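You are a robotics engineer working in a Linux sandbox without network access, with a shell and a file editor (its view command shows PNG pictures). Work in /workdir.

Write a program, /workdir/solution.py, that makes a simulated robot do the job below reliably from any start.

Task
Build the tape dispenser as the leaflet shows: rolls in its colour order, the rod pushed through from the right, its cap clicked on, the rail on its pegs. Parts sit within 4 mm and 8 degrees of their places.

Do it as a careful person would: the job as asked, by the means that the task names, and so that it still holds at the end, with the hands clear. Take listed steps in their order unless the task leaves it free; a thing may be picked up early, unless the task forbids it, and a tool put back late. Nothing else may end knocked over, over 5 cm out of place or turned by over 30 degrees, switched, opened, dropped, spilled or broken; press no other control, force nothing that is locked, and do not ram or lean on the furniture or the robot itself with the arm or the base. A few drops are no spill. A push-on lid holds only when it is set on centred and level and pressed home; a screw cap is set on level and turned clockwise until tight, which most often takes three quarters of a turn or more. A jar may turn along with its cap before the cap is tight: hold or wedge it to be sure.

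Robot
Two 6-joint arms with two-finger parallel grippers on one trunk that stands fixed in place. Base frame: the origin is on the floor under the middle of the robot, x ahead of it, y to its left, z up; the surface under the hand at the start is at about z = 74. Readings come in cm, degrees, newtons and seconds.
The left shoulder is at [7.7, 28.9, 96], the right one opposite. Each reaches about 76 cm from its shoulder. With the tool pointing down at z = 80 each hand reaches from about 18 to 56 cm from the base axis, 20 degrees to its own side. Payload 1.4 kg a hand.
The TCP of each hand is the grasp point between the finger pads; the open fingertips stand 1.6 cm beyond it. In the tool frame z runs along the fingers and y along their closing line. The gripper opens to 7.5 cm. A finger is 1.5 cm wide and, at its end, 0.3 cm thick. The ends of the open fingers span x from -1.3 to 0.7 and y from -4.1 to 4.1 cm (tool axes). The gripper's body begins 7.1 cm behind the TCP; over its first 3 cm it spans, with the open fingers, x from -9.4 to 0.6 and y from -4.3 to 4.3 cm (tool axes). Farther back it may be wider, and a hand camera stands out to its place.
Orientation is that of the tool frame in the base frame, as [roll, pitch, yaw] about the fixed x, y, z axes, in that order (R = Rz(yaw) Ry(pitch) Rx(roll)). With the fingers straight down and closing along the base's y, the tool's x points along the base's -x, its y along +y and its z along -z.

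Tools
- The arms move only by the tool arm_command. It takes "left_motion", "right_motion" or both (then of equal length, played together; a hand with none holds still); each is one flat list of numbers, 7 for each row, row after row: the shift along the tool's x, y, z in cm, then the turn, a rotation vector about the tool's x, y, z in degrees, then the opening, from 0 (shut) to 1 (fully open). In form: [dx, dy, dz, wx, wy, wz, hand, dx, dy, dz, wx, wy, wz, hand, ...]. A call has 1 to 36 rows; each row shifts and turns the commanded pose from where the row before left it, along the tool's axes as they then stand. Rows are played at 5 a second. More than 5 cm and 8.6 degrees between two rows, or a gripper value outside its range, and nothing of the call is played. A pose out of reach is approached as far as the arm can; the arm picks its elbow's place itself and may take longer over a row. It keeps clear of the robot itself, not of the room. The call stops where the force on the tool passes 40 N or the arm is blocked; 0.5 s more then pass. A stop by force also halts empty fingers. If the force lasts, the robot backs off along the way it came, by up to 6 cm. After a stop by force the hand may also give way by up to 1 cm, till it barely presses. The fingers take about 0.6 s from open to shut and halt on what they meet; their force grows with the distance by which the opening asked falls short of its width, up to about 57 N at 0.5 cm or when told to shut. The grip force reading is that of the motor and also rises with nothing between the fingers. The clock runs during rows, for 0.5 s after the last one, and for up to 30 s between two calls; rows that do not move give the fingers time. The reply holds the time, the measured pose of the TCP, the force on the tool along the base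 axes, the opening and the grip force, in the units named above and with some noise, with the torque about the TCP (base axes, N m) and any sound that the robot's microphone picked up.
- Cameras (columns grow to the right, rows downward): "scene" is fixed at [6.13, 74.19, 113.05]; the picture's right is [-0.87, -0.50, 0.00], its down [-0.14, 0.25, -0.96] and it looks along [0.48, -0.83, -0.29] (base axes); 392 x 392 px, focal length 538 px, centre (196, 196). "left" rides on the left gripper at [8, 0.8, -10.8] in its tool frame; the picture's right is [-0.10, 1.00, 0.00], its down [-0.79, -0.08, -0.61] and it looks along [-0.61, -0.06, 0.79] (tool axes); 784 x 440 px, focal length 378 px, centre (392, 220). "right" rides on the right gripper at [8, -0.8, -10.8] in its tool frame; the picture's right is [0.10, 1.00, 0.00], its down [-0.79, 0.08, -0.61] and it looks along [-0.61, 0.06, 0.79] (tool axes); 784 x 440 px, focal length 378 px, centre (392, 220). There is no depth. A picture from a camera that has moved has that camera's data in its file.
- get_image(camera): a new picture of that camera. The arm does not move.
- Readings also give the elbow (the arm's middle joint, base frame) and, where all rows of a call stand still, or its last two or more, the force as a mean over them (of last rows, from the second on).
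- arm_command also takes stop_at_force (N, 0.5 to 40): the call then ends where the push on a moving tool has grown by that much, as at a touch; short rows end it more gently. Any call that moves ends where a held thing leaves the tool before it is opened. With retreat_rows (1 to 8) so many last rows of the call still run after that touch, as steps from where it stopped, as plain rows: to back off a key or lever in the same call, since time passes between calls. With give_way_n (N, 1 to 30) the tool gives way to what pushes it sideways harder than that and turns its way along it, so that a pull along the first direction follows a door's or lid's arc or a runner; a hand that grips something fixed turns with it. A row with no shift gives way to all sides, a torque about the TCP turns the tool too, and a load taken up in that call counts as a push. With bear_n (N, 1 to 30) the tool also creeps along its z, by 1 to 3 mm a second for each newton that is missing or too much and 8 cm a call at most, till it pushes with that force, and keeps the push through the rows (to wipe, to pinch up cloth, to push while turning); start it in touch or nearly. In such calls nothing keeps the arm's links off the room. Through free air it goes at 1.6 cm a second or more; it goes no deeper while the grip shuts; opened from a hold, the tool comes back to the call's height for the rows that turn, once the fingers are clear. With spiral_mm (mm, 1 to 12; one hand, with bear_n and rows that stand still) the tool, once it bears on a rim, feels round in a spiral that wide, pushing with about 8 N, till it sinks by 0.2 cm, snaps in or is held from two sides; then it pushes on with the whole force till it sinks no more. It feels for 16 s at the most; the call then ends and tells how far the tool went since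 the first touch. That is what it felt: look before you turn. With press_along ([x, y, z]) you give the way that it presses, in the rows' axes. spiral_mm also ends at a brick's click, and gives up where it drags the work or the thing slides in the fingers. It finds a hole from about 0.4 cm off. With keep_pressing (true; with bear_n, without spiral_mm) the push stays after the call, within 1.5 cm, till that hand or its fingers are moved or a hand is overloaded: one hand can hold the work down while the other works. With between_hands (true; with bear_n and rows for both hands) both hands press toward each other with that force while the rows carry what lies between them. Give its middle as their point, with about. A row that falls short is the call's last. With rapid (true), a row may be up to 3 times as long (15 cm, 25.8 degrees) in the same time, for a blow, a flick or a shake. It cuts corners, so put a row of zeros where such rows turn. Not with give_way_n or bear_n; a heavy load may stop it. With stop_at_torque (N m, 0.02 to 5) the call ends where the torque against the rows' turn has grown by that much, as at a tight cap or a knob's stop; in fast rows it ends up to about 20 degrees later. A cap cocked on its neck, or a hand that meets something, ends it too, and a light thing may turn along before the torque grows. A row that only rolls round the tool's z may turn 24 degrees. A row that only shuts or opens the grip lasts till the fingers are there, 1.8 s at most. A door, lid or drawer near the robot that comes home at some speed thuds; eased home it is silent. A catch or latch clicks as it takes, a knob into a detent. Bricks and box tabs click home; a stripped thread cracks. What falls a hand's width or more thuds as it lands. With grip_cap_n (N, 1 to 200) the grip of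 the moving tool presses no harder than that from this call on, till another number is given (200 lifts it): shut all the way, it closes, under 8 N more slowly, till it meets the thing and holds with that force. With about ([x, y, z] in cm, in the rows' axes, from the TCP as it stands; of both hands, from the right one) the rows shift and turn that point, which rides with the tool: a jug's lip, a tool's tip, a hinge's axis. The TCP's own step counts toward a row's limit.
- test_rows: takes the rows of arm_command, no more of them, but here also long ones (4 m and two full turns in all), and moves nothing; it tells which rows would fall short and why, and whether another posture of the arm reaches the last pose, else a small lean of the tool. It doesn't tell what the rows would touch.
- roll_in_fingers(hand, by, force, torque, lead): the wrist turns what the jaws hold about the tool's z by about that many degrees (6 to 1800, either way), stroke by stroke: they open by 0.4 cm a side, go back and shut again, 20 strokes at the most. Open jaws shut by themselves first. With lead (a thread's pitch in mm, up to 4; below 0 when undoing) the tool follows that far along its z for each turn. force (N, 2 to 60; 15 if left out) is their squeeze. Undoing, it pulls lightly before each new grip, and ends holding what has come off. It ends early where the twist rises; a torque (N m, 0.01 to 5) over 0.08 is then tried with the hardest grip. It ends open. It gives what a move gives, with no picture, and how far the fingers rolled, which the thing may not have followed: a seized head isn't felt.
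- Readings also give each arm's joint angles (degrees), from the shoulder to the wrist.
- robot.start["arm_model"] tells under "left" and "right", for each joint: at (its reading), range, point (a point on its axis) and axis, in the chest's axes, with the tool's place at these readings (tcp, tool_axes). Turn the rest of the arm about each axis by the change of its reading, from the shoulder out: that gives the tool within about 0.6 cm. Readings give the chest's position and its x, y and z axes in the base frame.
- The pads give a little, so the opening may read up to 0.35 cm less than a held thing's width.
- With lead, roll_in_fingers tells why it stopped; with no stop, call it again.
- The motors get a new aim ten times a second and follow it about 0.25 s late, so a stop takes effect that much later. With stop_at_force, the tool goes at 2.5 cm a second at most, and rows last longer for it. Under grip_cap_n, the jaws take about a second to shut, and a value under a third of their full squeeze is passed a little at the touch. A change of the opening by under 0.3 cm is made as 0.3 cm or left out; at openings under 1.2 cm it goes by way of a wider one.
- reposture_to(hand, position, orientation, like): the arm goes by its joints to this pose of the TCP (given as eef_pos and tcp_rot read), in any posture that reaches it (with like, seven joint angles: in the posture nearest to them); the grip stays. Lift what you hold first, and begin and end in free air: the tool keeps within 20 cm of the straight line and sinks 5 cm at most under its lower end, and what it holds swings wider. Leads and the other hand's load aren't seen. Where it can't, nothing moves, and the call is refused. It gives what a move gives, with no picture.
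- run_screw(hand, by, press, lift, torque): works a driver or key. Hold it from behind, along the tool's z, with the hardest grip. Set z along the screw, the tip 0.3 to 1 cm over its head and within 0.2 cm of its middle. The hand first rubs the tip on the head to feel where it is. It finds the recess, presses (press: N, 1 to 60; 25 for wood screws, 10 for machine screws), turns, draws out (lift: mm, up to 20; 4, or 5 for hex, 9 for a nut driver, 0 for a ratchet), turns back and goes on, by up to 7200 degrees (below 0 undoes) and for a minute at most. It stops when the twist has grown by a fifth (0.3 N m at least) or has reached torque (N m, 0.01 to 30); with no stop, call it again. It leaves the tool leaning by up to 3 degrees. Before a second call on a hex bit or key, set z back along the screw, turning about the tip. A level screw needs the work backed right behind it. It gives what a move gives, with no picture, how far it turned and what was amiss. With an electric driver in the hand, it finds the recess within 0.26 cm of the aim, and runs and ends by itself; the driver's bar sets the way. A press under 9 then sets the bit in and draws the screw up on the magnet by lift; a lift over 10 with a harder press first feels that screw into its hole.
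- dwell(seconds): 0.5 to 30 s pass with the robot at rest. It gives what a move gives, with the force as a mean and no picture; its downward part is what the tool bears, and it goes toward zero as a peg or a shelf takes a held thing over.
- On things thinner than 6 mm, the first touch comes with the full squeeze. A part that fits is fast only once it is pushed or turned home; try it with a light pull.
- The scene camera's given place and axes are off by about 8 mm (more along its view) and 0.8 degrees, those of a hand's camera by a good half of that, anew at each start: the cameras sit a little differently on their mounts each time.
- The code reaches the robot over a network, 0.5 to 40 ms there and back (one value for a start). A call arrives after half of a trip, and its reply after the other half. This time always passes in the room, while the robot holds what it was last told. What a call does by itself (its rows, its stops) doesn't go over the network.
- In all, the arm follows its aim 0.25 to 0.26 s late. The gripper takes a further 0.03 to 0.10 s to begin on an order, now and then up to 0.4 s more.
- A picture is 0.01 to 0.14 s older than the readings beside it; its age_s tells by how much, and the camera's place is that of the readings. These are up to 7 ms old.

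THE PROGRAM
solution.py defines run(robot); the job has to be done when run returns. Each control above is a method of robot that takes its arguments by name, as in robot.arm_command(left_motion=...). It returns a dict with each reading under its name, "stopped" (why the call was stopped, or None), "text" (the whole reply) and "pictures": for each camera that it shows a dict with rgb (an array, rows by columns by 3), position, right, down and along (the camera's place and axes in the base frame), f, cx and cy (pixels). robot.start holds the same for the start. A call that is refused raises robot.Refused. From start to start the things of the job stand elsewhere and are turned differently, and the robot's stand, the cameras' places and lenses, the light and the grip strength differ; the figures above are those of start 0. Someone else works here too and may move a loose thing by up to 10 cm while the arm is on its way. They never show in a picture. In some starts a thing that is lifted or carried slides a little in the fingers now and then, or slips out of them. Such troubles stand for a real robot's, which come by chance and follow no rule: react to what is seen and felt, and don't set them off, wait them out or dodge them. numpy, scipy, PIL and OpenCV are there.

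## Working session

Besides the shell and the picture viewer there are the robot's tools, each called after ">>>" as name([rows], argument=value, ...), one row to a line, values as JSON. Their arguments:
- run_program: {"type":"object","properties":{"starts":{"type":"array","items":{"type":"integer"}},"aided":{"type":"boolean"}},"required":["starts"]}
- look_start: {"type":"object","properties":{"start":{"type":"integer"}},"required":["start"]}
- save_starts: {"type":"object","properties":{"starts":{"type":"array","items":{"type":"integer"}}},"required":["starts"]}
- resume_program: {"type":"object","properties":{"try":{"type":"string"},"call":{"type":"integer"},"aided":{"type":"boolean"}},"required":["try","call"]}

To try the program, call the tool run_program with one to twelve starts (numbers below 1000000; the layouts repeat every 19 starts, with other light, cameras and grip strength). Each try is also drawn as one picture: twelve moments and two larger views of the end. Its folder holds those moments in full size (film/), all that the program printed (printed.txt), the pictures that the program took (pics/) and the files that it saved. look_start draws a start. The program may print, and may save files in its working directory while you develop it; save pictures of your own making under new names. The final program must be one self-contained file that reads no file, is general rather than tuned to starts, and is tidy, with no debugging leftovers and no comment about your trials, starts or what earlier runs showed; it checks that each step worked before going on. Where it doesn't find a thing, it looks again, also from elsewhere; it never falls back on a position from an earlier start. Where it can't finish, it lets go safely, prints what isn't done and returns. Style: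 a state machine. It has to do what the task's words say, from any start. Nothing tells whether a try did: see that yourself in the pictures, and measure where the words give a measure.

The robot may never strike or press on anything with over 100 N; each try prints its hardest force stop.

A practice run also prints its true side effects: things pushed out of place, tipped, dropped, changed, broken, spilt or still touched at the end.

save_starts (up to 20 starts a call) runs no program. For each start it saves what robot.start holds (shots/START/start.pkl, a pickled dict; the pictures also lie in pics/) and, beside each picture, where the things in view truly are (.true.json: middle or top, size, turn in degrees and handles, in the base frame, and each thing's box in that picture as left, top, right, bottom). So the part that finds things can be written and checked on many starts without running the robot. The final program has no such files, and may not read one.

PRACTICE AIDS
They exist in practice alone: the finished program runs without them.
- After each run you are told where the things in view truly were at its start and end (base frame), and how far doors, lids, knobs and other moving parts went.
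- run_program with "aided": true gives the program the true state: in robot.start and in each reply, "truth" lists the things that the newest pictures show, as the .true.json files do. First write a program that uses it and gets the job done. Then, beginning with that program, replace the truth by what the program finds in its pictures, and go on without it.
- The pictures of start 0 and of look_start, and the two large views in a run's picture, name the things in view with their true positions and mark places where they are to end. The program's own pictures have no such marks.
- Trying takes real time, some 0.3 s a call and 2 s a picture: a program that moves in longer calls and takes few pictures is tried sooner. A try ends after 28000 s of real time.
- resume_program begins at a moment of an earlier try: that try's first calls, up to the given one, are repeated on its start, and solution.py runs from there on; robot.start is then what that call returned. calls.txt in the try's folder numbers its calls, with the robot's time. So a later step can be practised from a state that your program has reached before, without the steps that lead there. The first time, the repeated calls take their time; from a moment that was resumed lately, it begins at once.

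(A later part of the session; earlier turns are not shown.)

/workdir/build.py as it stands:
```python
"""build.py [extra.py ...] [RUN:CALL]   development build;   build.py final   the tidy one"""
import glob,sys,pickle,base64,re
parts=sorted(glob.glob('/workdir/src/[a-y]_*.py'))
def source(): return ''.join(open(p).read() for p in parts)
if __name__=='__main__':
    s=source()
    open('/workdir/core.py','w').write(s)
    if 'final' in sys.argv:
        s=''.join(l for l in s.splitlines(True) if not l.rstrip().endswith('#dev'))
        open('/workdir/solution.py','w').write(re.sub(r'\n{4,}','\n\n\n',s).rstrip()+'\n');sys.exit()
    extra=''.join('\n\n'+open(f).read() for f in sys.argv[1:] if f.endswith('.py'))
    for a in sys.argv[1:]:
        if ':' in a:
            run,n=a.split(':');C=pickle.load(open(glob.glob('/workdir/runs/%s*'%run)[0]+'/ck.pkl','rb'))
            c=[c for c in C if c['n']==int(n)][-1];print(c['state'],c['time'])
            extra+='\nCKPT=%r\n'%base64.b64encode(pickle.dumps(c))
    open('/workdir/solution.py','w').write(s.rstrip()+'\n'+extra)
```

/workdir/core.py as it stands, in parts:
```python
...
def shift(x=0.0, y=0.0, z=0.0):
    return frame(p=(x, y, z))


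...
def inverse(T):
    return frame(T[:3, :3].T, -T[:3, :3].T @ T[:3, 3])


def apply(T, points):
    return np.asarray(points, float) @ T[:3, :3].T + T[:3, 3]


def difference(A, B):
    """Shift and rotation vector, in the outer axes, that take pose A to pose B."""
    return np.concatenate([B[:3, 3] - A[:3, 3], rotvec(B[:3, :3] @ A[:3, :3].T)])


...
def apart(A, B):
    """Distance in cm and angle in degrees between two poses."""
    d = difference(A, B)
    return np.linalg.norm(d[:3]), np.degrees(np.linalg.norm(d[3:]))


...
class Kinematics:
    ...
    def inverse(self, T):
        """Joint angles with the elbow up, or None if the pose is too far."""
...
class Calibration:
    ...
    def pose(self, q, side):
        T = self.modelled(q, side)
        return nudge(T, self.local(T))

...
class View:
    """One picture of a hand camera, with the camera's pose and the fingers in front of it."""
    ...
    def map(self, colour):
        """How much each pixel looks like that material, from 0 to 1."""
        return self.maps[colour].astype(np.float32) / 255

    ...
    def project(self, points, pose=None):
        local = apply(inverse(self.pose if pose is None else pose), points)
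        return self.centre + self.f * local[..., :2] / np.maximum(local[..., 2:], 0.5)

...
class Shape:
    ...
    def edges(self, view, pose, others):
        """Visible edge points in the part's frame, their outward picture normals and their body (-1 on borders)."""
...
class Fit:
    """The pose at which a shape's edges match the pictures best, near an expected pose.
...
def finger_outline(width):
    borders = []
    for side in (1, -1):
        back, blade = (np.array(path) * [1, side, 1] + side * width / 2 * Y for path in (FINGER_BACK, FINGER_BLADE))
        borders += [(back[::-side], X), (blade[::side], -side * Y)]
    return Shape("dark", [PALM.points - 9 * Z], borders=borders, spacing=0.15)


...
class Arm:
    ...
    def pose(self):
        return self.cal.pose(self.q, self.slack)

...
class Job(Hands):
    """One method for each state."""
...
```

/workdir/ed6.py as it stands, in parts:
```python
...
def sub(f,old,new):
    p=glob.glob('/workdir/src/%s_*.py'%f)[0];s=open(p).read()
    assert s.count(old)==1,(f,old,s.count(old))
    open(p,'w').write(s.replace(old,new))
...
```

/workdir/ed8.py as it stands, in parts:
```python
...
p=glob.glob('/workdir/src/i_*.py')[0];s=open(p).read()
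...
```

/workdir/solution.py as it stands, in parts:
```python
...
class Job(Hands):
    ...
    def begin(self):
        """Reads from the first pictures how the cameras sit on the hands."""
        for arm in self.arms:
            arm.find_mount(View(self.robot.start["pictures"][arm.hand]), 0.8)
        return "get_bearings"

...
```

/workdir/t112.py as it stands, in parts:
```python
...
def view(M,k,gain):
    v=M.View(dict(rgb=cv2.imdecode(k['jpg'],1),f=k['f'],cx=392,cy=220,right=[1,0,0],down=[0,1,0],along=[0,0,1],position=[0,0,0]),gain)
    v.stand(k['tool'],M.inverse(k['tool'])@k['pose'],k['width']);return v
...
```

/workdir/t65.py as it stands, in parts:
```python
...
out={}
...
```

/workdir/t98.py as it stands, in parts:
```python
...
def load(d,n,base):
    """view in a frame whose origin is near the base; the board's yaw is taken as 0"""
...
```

```bash
cd /workdir && cat src/d_fit.py; grep -n "def picture" -A8 src/f_arm.py; grep -n "def read" -A16 src/f_arm.py; cat runs/129_start626/pics/000_left.json; echo; head -12 runs/129_start626/calls.txt | cut -c1-250; cat ld.py | head -40
```

```text
# ---------------------------------------------------------------- fitting outlines

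def along_path(points, spacing):
    """Evenly spaced points of a polyline, with its direction at each."""
    points = np.asarray(points, float)
    steps = np.diff(points, axis=0)
    lengths = np.maximum(np.linalg.norm(steps, axis=1), 1e-9)
    ends = np.cumsum(lengths)
    count = max(int(ends[-1] / spacing), 1)
    at = (np.arange(count) + 0.5) * ends[-1] / count
    i = np.searchsorted(ends, at)
    directions = steps[i] / lengths[i, None]
    return points[i + 1] - directions * (ends[i] - at)[:, None], directions


def closed(points):
    return np.vstack([points, points[:1]])


class Shape:
    """A rigid part: convex bodies, and borders of its faces that show as edges.

    A border is a polyline and its face's normal; the face lies to the left of it. The colour
    is one for all, or one for each outlined body.
    """

    def __init__(self, colour, bodies, outlined=(), borders=(), spacing=0.3):
        self.colours, self.spacing = (colour,) if isinstance(colour, str) else colour, spacing
        self.solids = [Solid(points) for points in bodies]
        self.outlined = [self.solids[i] for i in outlined]
        self.points = np.vstack([solid.points for solid in self.solids])
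        self.borders = np.zeros((0, 4, 3))
        for path, normal in borders:
            points, directions = along_path(path, spacing)
            normals = np.tile(np.asarray(normal, float), (len(points), 1))
            rows = np.stack([points, directions, np.cross(normals, directions), normals], 1)
            self.borders = np.vstack([self.borders, rows])

    def at(self, pose):
        return [(solid, pose) for solid in self.solids]

    def edges(self, view, pose, others):
        """Visible edge points in the part's frame, their outward picture normals and their body (-1 on borders)."""
        eye = apply(inverse(pose), view.pose[:3, 3])
        sight = eye - self.borders[:, 0]
        facing = (sight * self.borders[:, 3]).sum(1) > 0.15 * np.linalg.norm(sight, axis=1)
        rows = [self.borders[facing, :3]]
        for solid in self.outlined:
            corners = view.project(apply(pose, solid.points)).astype(np.float32)
            hull = cv2.convexHull(corners, returnPoints=False).ravel()
            points, directions = along_path(closed(solid.points[hull]), self.spacing)
            rows.append(np.stack([points, directions, solid.centre - points], 1))
        points, directions, inward = np.vstack(rows).transpose(1, 0, 2)
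        body = np.repeat(np.arange(len(rows)) - 1, [len(row) for row in rows])
        uv, ahead, within = (view.project(apply(pose, points + 0.01 * d)) for d in (0, directions, inward))
        normals = (ahead - uv)[:, ::-1] * [1, -1]
        normals /= np.maximum(np.linalg.norm(normals, axis=1, keepdims=True), 1e-9)
        normals *= -np.sign(((within - uv) * normals).sum(1, keepdims=True))
        keep = view.inside(uv, 6) & (apply(inverse(view.pose) @ pose, points)[:, 2] > 2)
        if "steel" in self.colours:   # its underside mirrors the mat
            keep &= (body != self.colours.index("steel")) | (points * (1, 0, 1) @ pose[2, :3] > -0.2)
        if keep.any():
            world = apply(pose, points[keep])
            keep[keep] = ~view.hidden(world, others) & ~view.hidden(world, self.at(pose), -0.03, fingers=False)
        return points[keep], normals[keep], body[keep]


def edge_candidates(view, colours, uv, normals, body, reach):
    """Offsets along the normals at which the picture has an edge of that material, and their scores."""
    t = np.arange(-reach - 4, reach + 5)
    line = uv[:, None] + t[:, None] * normals[:, None]
    beside = 1.2 * normals[:, None, ::-1] * [1, -1]
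    rgb = sum(sample(view.raw, line + k * beside) for k in (-1, 0, 1)) * view.gain / 3
    material = np.choose(body.clip(0, len(colours) - 1)[:, None], [view.likeness(c, line) for c in colours])
    material = np.maximum(material, 0.6 * view.likeness("glare", line))

    def moved(values, *offsets):
        return sum(values[:, 4 + k:len(t) - 4 + k] for k in offsets) / len(offsets)

    slope = np.zeros(rgb.shape[:2])
    slope[:, 1:-1] = np.linalg.norm(rgb[:, 2:] - rgb[:, :-2], axis=2)
    before, here, after = (moved(slope, k) for k in (-1, 0, 1))
    step = np.linalg.norm(moved(rgb, 2, 3) - moved(rgb, -2, -3), axis=2)
    contrast = np.minimum(2 * here, step) / (moved(rgb, 0).mean(2) + 40)
    score = contrast ** 2 / (contrast ** 2 + 0.2 ** 2) * (0.15 + 0.85 * moved(material, -3, -4))
    score *= 1 - 0.5 * (body >= 0)[:, None] * moved(material, 3, 4)
    score *= (here >= before) & (here > after) & view.inside(line[:, 4:-4], 5)
    clear = moved(sample(view.clear(), line), 0)
    score *= clear >= clear[:, reach, None]   # an edge that is expected in the open is not the outline of a finger
    bend = np.maximum(2 * here - before - after, 1e-6).clip(np.abs(after - before))
    return t[4:-4] + 0.5 * (after - before) / bend, score


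class Fit:
    """The pose at which a shape's edges match the pictures best, near an expected pose.

    The spread holds the expected error along (cm) and about (degrees) the shape's own axes through the pivot.
    Of the `count` edge points in sight, `support` is the share that the pictures bear out.
    """

    def __init__(self, shape, expected, spread, views, others=(), pivot=(0, 0, 0)):
        self.shape, self.views, self.others, self.pivot = shape, views, others, np.array(pivot, float)
        self.scale = np.r_[spread[:3], np.radians(spread[3:])]
        self.pose, self.state = expected, np.zeros(6)
        self.support, self.count = 0.0, 0
        if self.measure(None):
            self.guess()
            self.refine((3, 2))
        if self.measure(6):
            self.refine((2, 1.3, 1))
        if self.measure(4):
            self.refine((1, 0.8, 0.8))
            self.count, self.support = len(self.J), float((self.matches(1.2)[1] > 0.2).mean())

    @property
    def sure(self):
        return self.count > 25 and self.support > 0.6

    @property
    def evidence(self):
        return self.count * (self.support - 0.5)

    def measure(self, reach):
        found = []
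        for view in self.views:
            points, normals, body = self.shape.edges(view, self.pose, self.others)
            if len(points):
                T = inverse(view.pose) @ self.pose
                local = apply(T, points)
                pull = np.c_[normals, -(normals * local[:, :2]).sum(1) / local[:, 2]]
                pull = pull * view.f / local[:, 2:] @ T[:3, :3]
                J = np.c_[pull, np.cross(points - self.pivot, pull)] * self.scale
                found.append((view, view.project(apply(self.pose, points)), normals, body, J))
        if sum(len(f[1]) for f in found) < 8:
            return False
        self.J, self.step = np.vstack([f[4] for f in found]), np.zeros(6)
        self.reach = reach or int(np.clip(2.5 * np.percentile(np.linalg.norm(self.J, axis=1), 80), 6, 45))
        candidates = [edge_candidates(f[0], self.shape.colours, *f[1:4], self.reach) for f in found]
        self.offsets, self.scores = (np.vstack(c) for c in zip(*candidates))
        return True

    def guess(self):
        """Random search over the whole spread, narrowing round the best matches."""
        random, few = np.random.default_rng(0), slice(None, None, 1 + len(self.J) // 250)
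        J, scores, rows = self.J[few], self.scores[few], np.arange(len(self.J[few]))
        best, width = np.zeros((1, 6)), 1.2
        for blur in (self.reach / 7, self.reach / 12, self.reach / 20, 0):
            blur = max(blur, 1.2)
            shifts = np.arange(-int(2.5 * blur), int(2.5 * blur) + 1)
            padded = np.pad(scores, ((0, 0), (len(shifts), len(shifts))))
            profile = np.max([np.roll(padded, k, 1) * np.exp(-0.5 * (k / blur) ** 2) for k in shifts], axis=0)
            parents = best[random.integers(len(best), size=1500)]
            tried = np.vstack([best, parents + width * random.normal(size=parents.shape)])
            tried *= self.scale > 0
            columns = np.rint(tried @ J.T + self.reach + len(shifts)).astype(int).clip(0, profile.shape[1] - 1)
            merit = profile[rows, columns].mean(1) - 0.006 * (tried ** 2).sum(1)
            best, width = tried[np.argsort(-merit)[:12]], width / 2.5
        self.step = best[0]

    def matches(self, width):
        misses = self.offsets - (self.J @ self.step)[:, None]
        value = self.scores * np.exp(-0.5 * (misses / width) ** 2)
        rows, best = np.arange(len(value)), value.argmax(1)
        return self.offsets[rows, best], value[rows, best]

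    def refine(self, widths):
        for width in widths:
            targets, weights = self.matches(width)
            weighted = self.J.T * weights * 0.5
            self.step = np.linalg.solve(weighted @ self.J + np.eye(6), weighted @ targets - self.state)
        move = self.step * self.scale
        self.pose = self.pose @ frame(turn(move[3:]), move[:3] + self.pivot) @ shift(*-self.pivot)
        self.state = self.state + self.step


201:    def picture(self):
202-        return View(self.robot.get_image(camera=self.hand)["pictures"][self.hand], self.gain)
203-
204-    def find_mount(self, view, least):
205-        """Finds where the camera truly sits on the hand, if that share of the open fingers' outline shows."""
206-        view.pose = inverse(self.reading) @ view.given
207-        fit = Fit(finger_outline(self.width), np.eye(4), [0.45] * 3 + [0.4] * 3, [view])
208-        note("mount", self.hand, fit.support, difference(np.eye(4), fit.pose) * [1, 1, 1, 57, 57, 57])  #dev
209-        if fit.support > least:
83:    def read(self, reply):
84-        roll, pitch, yaw = reply[self.hand + "_tcp_rot"]
85-        self.reading = shift(*reply[self.hand + "_eef_pos"]) @ spin(Z, yaw) @ spin(Y, pitch) @ spin(X, roll)
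86-        rounded, q = np.array(reply[self.hand + "_joint angles"])[JOINTS], self.kin.inverse(self.reading)
87-        q = rounded if q is None or np.abs(q - rounded).max() > 3 else q
88-        if self.q is not None:
89-            self.slack = np.clip(self.slack + (q - self.q) / PLAY, -1, 1)
90-        self.q, self.reply, self.width = q, reply, reply[self.hand + "_gripper_width"]
91-
92-    def resync(self):
93-        self.aim = self.q + self.lag.at(0)
94-        self.lag.doubt(0.5)
95-
96-    @property
97-    def pose(self):
98-        return self.cal.pose(self.q, self.slack)
99-
{"position": [21.63, 41.62, 107.96], "right": [0.0953, 0.9954, 0.01], "down": [0.7895, -0.0818, 0.6084], "along": [0.6064, -0.0501, -0.7936], "f": 378.3, "cx": 392.0, "cy": 220.0, "age_s": 0.028}
1 3.0 s arm_command
2 3.0 s get_image
3 5.0 s arm_command
4 5.1 s get_image
5 7.9 s arm_command
6 8.0 s get_image
7 11.2 s arm_command
8 11.3 s get_image
9 13.3 s arm_command
10 13.4 s get_image
11 16.2 s arm_command
12 16.2 s get_image
from dbg import *
import core,glob
core.checkpoint=core.tru=lambda *a:None
def load(run,n=None):
    C=pickle.load(open(glob.glob('/workdir/runs/%s*'%run)[0]+'/ck.pkl','rb'))
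    c=C[-1] if n is None else [c for c in C if c['n']==n][-1]
    class P: start=c['start']
    J=Job(P);J.__dict__.update(c['job'])
    for a,d in zip(J.arms,c['arms']):
        a.cal.__dict__.update(d['cal']);a.lag.__dict__.update(d['lag']);a.__dict__.update(d['f'])
        a.load=None if d['load'] is None else J.parts[d['load']];a.grasp=d['grasp'] and Grasp(**d['grasp'])._replace(arm=a)
    for p,d in zip(J.parts,c['parts']): p.pose,p.spread,p.seat,p.place=(*d,None)[:4]
    J.racks=[(Solid(p),T) for p,T in c['racks']]
    return J
```

>>> save_starts(starts=[626])

```text
shots/626: start.pkl, pics/000_scene.true.json, pics/000_right.true.json, pics/000_left.true.json
```

```bash
cd /workdir && cat > t130.py <<'E'
import pickle,json,sys
from core import *
np.set_printoptions(precision=2,suppress=True,linewidth=200)
S=pickle.load(open('shots/626/start.pkl','rb'))
class R: start=S;Refused=KeyError
J=Job(R);ims=[]
for a in J.arms:
    v=View(S['pictures'][a.hand]);v.pose=inverse(a.reading)@v.given;print(a.hand,v.pose[:3,3],v.f)
    for sp in([0.45]*3+[0.4]*3,[0.9]*3+[0.4]*3,[0.45]*3+[2]*3,[1]*3+[2]*3,[1.5]*3+[4]*3):
        f=Fit(finger_outline(a.width),np.eye(4),sp,[v]);print(sp,f.support,f.count,difference(np.eye(4),f.pose)*[1,1,1,57,57,57])
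        if sp[0]==0.45 and sp[3]==0.4 or sp[0]==1:
            im=v.raw.copy()
            for P,c in((np.eye(4),(255,0,0)),(f.pose,(0,255,0))):
                pts=finger_outline(a.width).edges(v,P,[])[0]
                for u in v.project(apply(P,pts)): cv2.circle(im,tuple(int(x) for x in u),1,c,-1)
            ims.append(im)
cv2.imwrite('v/a.png',np.vstack([np.hstack(ims[:2]),np.hstack(ims[2:])])[...,::-1])
E
python3 t130.py; grep -h "^mount" runs/*/log.txt | awk '{gsub(/[\[\]]/,""); print}' | python3 -c "
import sys,numpy as np
A=np.array([[float(x) for x in l.split()[2:9]] for l in sys.stdin]);A=np.unique(A,axis=0);G=A[A[:,0]>0.8];print(len(A),len(G));print(G.mean(0).round(2),G.std(0).round(2),np.abs(G).max(0));print(A[A[:,0]<=0.8])"
```

```text
left [  8.07   0.77 -10.79] 378.3
[0.45, 0.45, 0.45, 0.4, 0.4, 0.4] 0.4936708860759494 158 [ 0.5   0.1  -0.34 -0.23  0.18  0.18]
[0.9, 0.9, 0.9, 0.4, 0.4, 0.4] 0.5443037974683544 158 [ 1.49 -0.31 -2.06  0.01  0.24 -0.01]
[0.45, 0.45, 0.45, 2, 2, 2] 0.5379746835443038 158 [ 0.45  0.19 -0.14  0.72  2.17  0.87]
[1, 1, 1, 2, 2, 2] 0.5506329113924051 158 [ 1.5  -0.32 -2.07 -0.11  0.22 -0.1 ]
[1.5, 1.5, 1.5, 4, 4, 4] 0.5443037974683544 158 [ 1.5  -0.32 -2.08  0.03  0.32 -0.01]
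right [  8.03  -0.66 -10.93] 378.3
[0.45, 0.45, 0.45, 0.4, 0.4, 0.4] 1.0 158 [ 0.17  0.23 -0.36 -0.05  0.21 -0.05]
[0.9, 0.9, 0.9, 0.4, 0.4, 0.4] 1.0 158 [ 0.17  0.23 -0.36 -0.05  0.21 -0.04]
[0.45, 0.45, 0.45, 2, 2, 2] 1.0 158 [ 0.17  0.22 -0.36 -0.14  0.29 -0.23]
[1, 1, 1, 2, 2, 2] 1.0 158 [ 0.17  0.22 -0.36 -0.12  0.29 -0.2 ]
[1.5, 1.5, 1.5, 4, 4, 4] 1.0 158 [ 0.17  0.22 -0.36 -0.13  0.29 -0.21]
33 23
[ 0.97 -0.07 -0.07 -0.03  0.05  0.15  0.01] [0.05 0.26 0.27 0.53 0.22 0.18 0.11] [1.   0.56 0.61 1.21 0.48 0.64 0.24]
[[ 0.27 -0.09  0.28  0.14 -0.12 -0.05  0.09]
 [ 0.3  -0.08  0.29 -0.    0.04 -0.07 -0.01]
 [ 0.5  -0.11  0.28  0.14  0.06 -0.14 -0.02]
 [ 0.57 -0.06  0.29 -0.05 -0.09 -0.26  0.07]
 [ 0.58 -0.07  0.29  0.03  0.05 -0.18  0.01]
 [ 0.7  -0.07  0.3   0.02 -0.01 -0.25  0.04]
 [ 0.73 -0.36 -0.11  0.08 -0.17  0.49  0.11]
 [ 0.77 -0.37 -0.17  0.12 -0.09  0.47 -0.02]
 [ 0.78  0.2  -0.01  0.44  0.17 -0.13 -0.1 ]
 [ 0.8  -0.37 -0.13  0.07 -0.19  0.36  0.11]]
```

View /workdir/v/a.png

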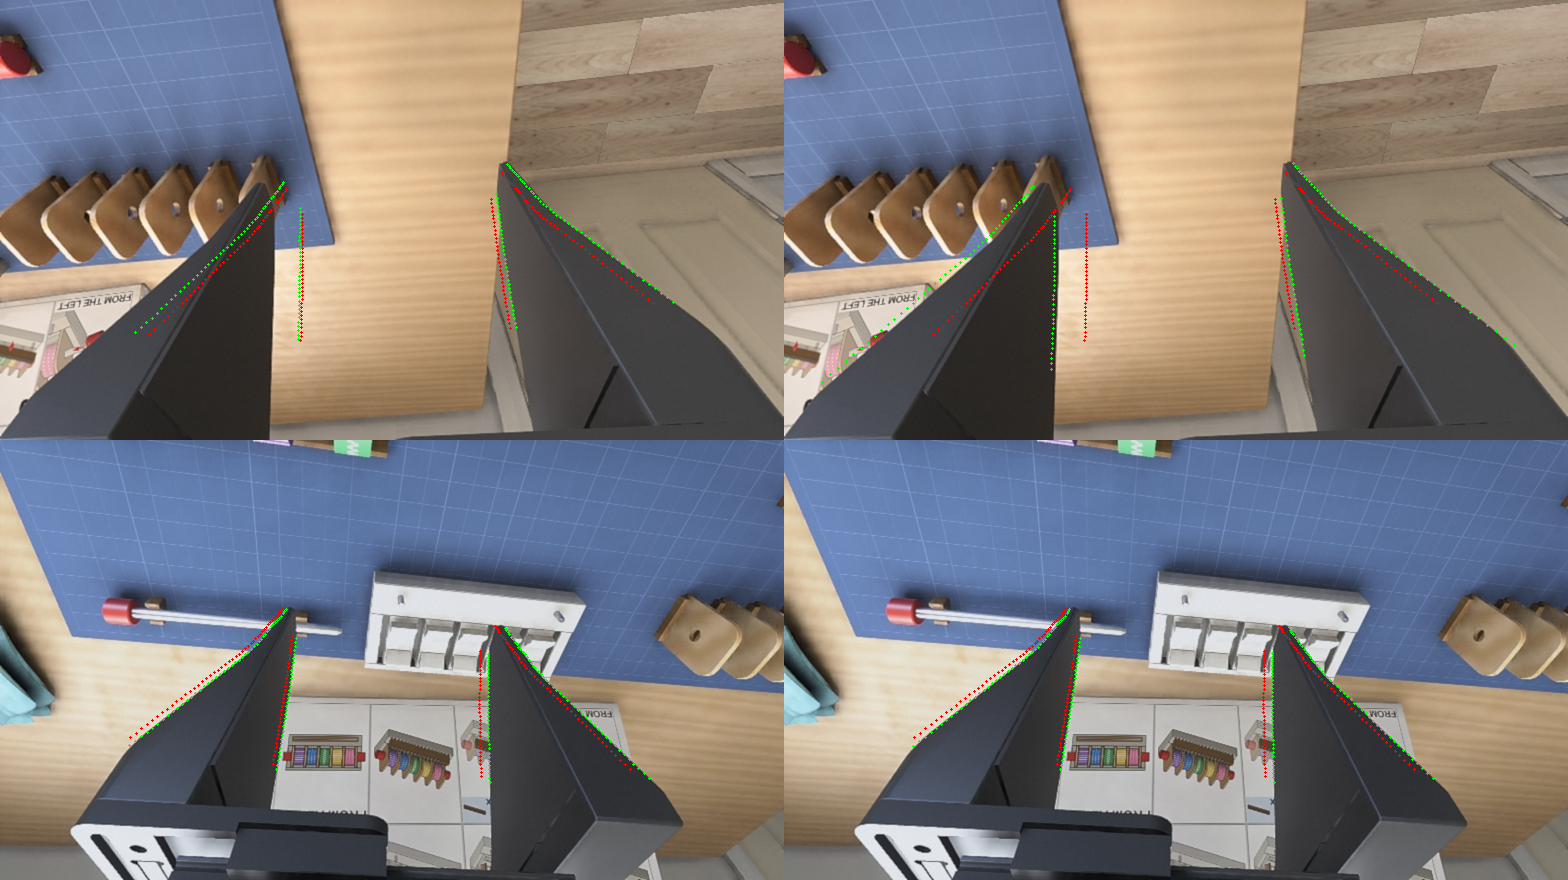

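```bash
cd /workdir && ls shots | wc -l && cat > t131.py <<'E'
import pickle,json,sys,glob,time
from core import *
np.set_printoptions(precision=2,suppress=True,linewidth=200)
for f in sys.argv[1:]:
  S=pickle.load(open('shots/%s/start.pkl'%f,'rb'))
  class R: start=S;Refused=KeyError
  J=Job(R)
  for a in J.arms:
    v=View(S['pictures'][a.hand]);v.pose=inverse(a.reading)@v.given;t=time.time()
    for d in (0,-0.8,0.8,-1.6,1.6,-2.4,2.4,-3.2,3.2):
        F=Fit(finger_outline(a.width),shift(*d*v.pose[:3,2]),[0.45]*3+[0.4]*3,[v]);print(f,a.hand,d,'%.2f'%F.support,F.count,difference(np.eye(4),F.pose)*[1,1,1,57,57,57],(F.pose[:3,3]@v.pose[:3,:3]))
    print(time.time()-t)
E
python3 t131.py 626
```

```text
321
626 left 0 0.49 158 [ 0.5   0.1  -0.34 -0.23  0.18  0.18] [ 0.05 -0.19 -0.58]
626 left -0.8 0.99 158 [ 1.36 -0.25 -1.88  0.2   0.27  0.14] [-0.39  0.1  -2.3 ]
626 left 0.8 0.45 158 [ 0.12  0.25  0.28 -0.19  0.05  0.17] [ 0.24 -0.28  0.13]
626 left -1.6 0.99 158 [ 1.36 -0.25 -1.89  0.2   0.27  0.13] [-0.39  0.1  -2.3 ]
626 left 1.6 0.41 158 [-0.28  0.41  0.94 -0.26 -0.04  0.18] [ 0.43 -0.39  0.88]
626 left -2.4 0.99 158 [ 1.36 -0.25 -1.89  0.19  0.27  0.13] [-0.39  0.1  -2.31]
626 left 2.4 0.41 158 [-1.04  0.71  2.18 -0.13 -0.03  0.15] [ 0.81 -0.57  2.31]
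626 left -3.2 0.99 158 [ 1.37 -0.25 -1.89  0.19  0.28  0.12] [-0.39  0.1  -2.31]
626 left 3.2 0.31 158 [-1.79  0.78  1.76 -0.03  0.02 -0.03] [0.96 0.27 2.44]
0.22159767150878906
626 right 0 1.00 158 [ 0.17  0.23 -0.36 -0.05  0.21 -0.05] [ 0.24  0.1  -0.38]
626 right -0.8 1.00 158 [ 0.17  0.23 -0.37 -0.05  0.21 -0.04] [ 0.24  0.11 -0.38]
626 right 0.8 1.00 158 [ 0.17  0.23 -0.36 -0.05  0.21 -0.05] [ 0.24  0.1  -0.37]
626 right -1.6 1.00 158 [ 0.17  0.23 -0.37 -0.05  0.21 -0.04] [ 0.24  0.11 -0.39]
626 right 1.6 0.61 158 [-0.32  0.04  0.51  0.16  0.26 -0.13] [ 0.01 -0.06  0.6 ]
626 right -2.4 1.00 158 [ 0.18  0.23 -0.38 -0.05  0.2  -0.03] [ 0.24  0.11 -0.39]
626 right 2.4 0.48 158 [-1.44 -0.36  2.32  0.25  0.04 -0.15] [-0.49 -0.31  2.69]
626 right -3.2 0.53 154 [ 1.45 -0.56 -2.6   0.27 -0.29 -0.13] [-0.42  0.41 -2.97]
626 right 3.2 0.52 158 [-1.59 -0.41  2.55  0.23 -0.01 -0.13] [-0.56 -0.34  2.96]
0.16303730010986328
```

```bash
cd /workdir && cat > t132.py <<'E'
import pickle,json,sys,glob,time
from core import *
from multiprocessing import Pool
np.set_printoptions(precision=2,suppress=True,linewidth=200)
def one(f):
  S=pickle.load(open(f,'rb'));out=[]
  class R: start=S;Refused=KeyError
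  J=Job(R)
  for a in J.arms:
    v=View(S['pictures'][a.hand]);v.pose=inverse(a.reading)@v.given;o=finger_outline(a.width)
    F=[Fit(o,shift(*d*v.pose[:3,2]),[0.45]*3+[0.4]*3,[v]) for d in (0,-1,1,-2,2,-3,3)]
    B=max(F,key=lambda f:f.support)
    out.append([int(f.split('/')[1]),a.side,F[0].support,B.support,*(B.pose[:3,3]@v.pose[:3,:3]),apart(F[0].pose,B.pose)[0],B.count])
  return out
if __name__=='__main__':
  cv2.setNumThreads(1)
  with Pool(2) as p: A=np.array([r for o in p.map(one,glob.glob('shots/*/start.pkl')) for r in o])
  G=A[A[:,3]>0.8];print(len(A),(A[:,2]>0.8).sum(),len(G),G[:,4:7].std(0),np.abs(G[:,4:7]).max(0))
  print('differs or weak');print(A[(A[:,7]>0.08)|(A[:,3]<=0.8)])
  print('largest');print(G[np.argsort(-np.abs(G[:,6]))[:8]])
E
time python3 t132.py
```

```text
642 637 640 [0.31 0.32 0.56] [1.14 1.01 2.3 ]
differs or weak
[[195.     1.     0.27   0.33  -0.3   -0.34   2.92   2.85 139.  ]
 [626.     1.     0.49   0.99  -0.39   0.1   -2.3    1.8  158.  ]
 [508.     1.     0.78   0.79  -0.03  -0.41   0.2    0.03 158.  ]]
largest
[[626.     1.     0.49   0.99  -0.39   0.1   -2.3    1.8  158.  ]
 [479.     1.     0.99   0.99  -0.13  -0.05  -1.77   0.   158.  ]
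 [533.    -1.     1.     1.    -0.34  -0.61   1.64   0.   158.  ]
 [246.    -1.     1.     1.     0.32   0.27  -1.56   0.   158.  ]
 [310.     1.     1.     1.     0.38   0.05  -1.54   0.   158.  ]
 [423.     1.     0.99   0.99  -0.07   0.37  -1.53   0.   158.  ]
 [426.     1.     1.     1.    -0.07  -0.16   1.51   0.   158.  ]
 [513.    -1.     1.     1.     0.24   0.2   -1.5    0.   158.  ]]
real	2m24.886s
user	4m34.573s
sys	0m1.558s
```

```bash
cd /workdir && cat > ed17.py <<'E'
from ed6 import sub
sub('f','''        fit = Fit(finger_outline(self.width), np.eye(4), [0.45] * 3 + [0.4] * 3, [view])
''','''        guesses = [shift(*depth * view.pose[:3, 2]) for depth in (0, -1, 1, -2, 2, -3, 3)]   # least sure along its view
        fit = max((Fit(finger_outline(self.width), guess, [0.45] * 3 + [0.4] * 3, [view]) for guess in guesses),
                  key=lambda fit: fit.support)
''')
E
python3 ed17.py && cp -r src src_bak20 && python3 build.py final && python3 lint.py; awk 'length>120' solution.py | wc -l; grep -nE "#dev|note\(|tru\(|KEEP|LOG|checkpoint|open\(|pickle|truth" solution.py; python3 - <<'E'
import pickle,numpy as np
from solution import *
S=pickle.load(open('shots/626/start.pkl','rb'))
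class R: start=S;Refused=KeyError
J=Job(R);J.begin();print([a.mount[:3,3].round(2) for a in J.arms])
E
cp solution.py final_130.py; cat o98.py | head -20; cat off.py
```

```text
unused local candidates score
undefined set() 2456 lines
0
[array([ 6.75,  0.98, -8.88]), array([  7.9 ,  -0.87, -10.54])]
from off import show
show(172,(33.3,1.9),-96,[(35.3,10.2),(35,6.9),(34.7,3.5),(34.4,.1),(34.1,-3.3),(33.7,-6.6)],[(35.1,8.6),(34.8,5.1),(34.5,2),(34.2,-1.4),(33.9,-4.8)],(34.6,1.4),(29.7,2.2),(35.6,11.6))
show(173,(36.7,2.9),-94,[(38.5,11.3),(38.2,7.8),(38.1,4.5),(37.8,1.1),(37.5,-2.3),(37.3,-5.7)],[(38.4,9.3),(38.2,6.2),(37.9,3),(37.7,-.4),(37.4,-3.8)],(37.9,2.4),(33.2,3.1),(38.6,12.7))
show(174,(37.6,3.3),-95,[(39.5,11.6),(39.2,8.3),(39,4.9),(38.7,1.5),(38.4,-1.9),(38.1,-5.3)],[(39.4,10),(39.1,6.6),(38.8,3.4),(38.6,0),(38.3,-3.4)],(38.9,2.8),(34.1,3.6),(39.6,13))
show(175,(27.8,3.9),-94,[(29.5,12.3),(29.3,9),(29.1,5.6),(28.9,2.1),(28.7,-1.2),(28.5,-4.7)],[(29.4,10.7),(29.2,7.4),(29,4.1),(28.8,.3),(28.6,-2.7)],(29.1,3.4),(24.2,4.1),(29.8,13.7))
show(176,(31,2),-93,[(32.7,10.4),(32.5,7),(32.3,3.6),(32.1,.3),(31.9,-3.2),(31.7,-6.6)],[(32.6,8.6),(32.3,5.4),(32.1,2.1),(32,-1.2),(31.7,-4.7)],(32.3,1.5),(27.3,2.2),(32.9,11.7))
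show(177,(38.3,2),-95,[(40.2,10.3),(39.9,6.9),(39.7,3.6),(39.4,.2),(39.1,-3.2),(38.8,-6.6)],[(40.1,8.6),(39.8,5.4),(39.6,2.1),(39.3,-1.3),(38.9,-4.7)],(39.6,1.4),(34.8,2.3),(40.4,11.6))
show(178,(30.5,1.9),-94,[(32.4,10.3),(32.1,6.9),(31.8,3.6),(31.6,.2),(31.3,-3.2),(31.1,-6.6)],[(32.2,8.8),(32,5.4),(31.7,2.1),(31.4,-1.4),(31.2,-4.9)],(31.7,1.4),(26.9,2.2),(32.5,11.6))
show(179,(33.7,2.8),-92,[(35.3,11.1),(35.2,7.8),(35.1,4.5),(34.9,1.1),(34.8,-2.3),(34.6,-5.7)],[(35.2,9.5),(35.1,6.3),(35,2.8),(34.8,-.4),(34.7,-3.8)],(35.1,2.5),(30.1,2.9),(35.5,12.7))
show(180,(32.4,2.5),-94,[(34.2,10.7),(34,7.5),(33.8,4.1),(33.5,.7),(33.2,-2.6),(32.9,-6.1)],[(34.1,9.1),(33.9,5.9),(33.6,2.6),(33.3,-.8),(33.1,-4.2)],(33.7,1.9),(28.8,2.8),(34.4,12.1))
show(181,(32,2.3),-95,[(34,10.6),(33.7,7.3),(33.4,4),(33.1,.5),(32.8,-2.8),(32.5,-6.2)],[(33.8,9.1),(33.5,5.7),(33.2,2.4),(32.9,-1),(32.6,-4.4)],(33.3,1.7),(28.4,2.6),(34.2,12))
show(182,(33.1,3.7),-95,[(35,12),(34.7,8.7),(34.5,5.3),(34.2,1.9),(33.9,-1.5),(33.6,-4.9)],[(34.8,10.3),(34.6,7.1),(34.3,3.8),(34,.4),(33.8,-3)],(34.4,3.3),(29.5,4),(35.2,13.5))
show(183,(32.5,2.8),-94,[(34.3,11.2),(34,7.9),(33.8,4.5),(33.5,1.1),(33.4,-2.4),(33.2,-5.6)],[(34.1,9.6),(33.9,6.3),(33.7,2.9),(33.5,-.4),(33.2,-3.9)],(33.7,2.3),(28.9,3.1),(34.2,12.6))
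import numpy as np,sys
def show(name,base,yaw,div,rolls,rod,rail,cap):
    a=np.radians(yaw+90);R=np.array([[np.cos(a),-np.sin(a)],[np.sin(a),np.cos(a)]])
    f=lambda p:(np.array(p[:2])-base)@R
    sl=3.42*(2.5-np.arange(6));cr=3.42*(2-np.arange(5))
    d=np.array([f(p) for p in div])-np.c_[np.full(6,1.2),sl]
    r=np.array([f(p) for p in rolls])-np.c_[np.full(5,1.2),cr]
    np.set_printoptions(precision=2,suppress=True,linewidth=200)
    print(name,'div',d[:,1],'rolls',r[:,1],'rod',f(rod)-(1.2,-0.3),'cap',f(cap)-(1.2,9.95),'rail',f(rail)-(-3.6,0),'rod-cap %.2f'%np.linalg.norm(np.array(cap)-rod))
```

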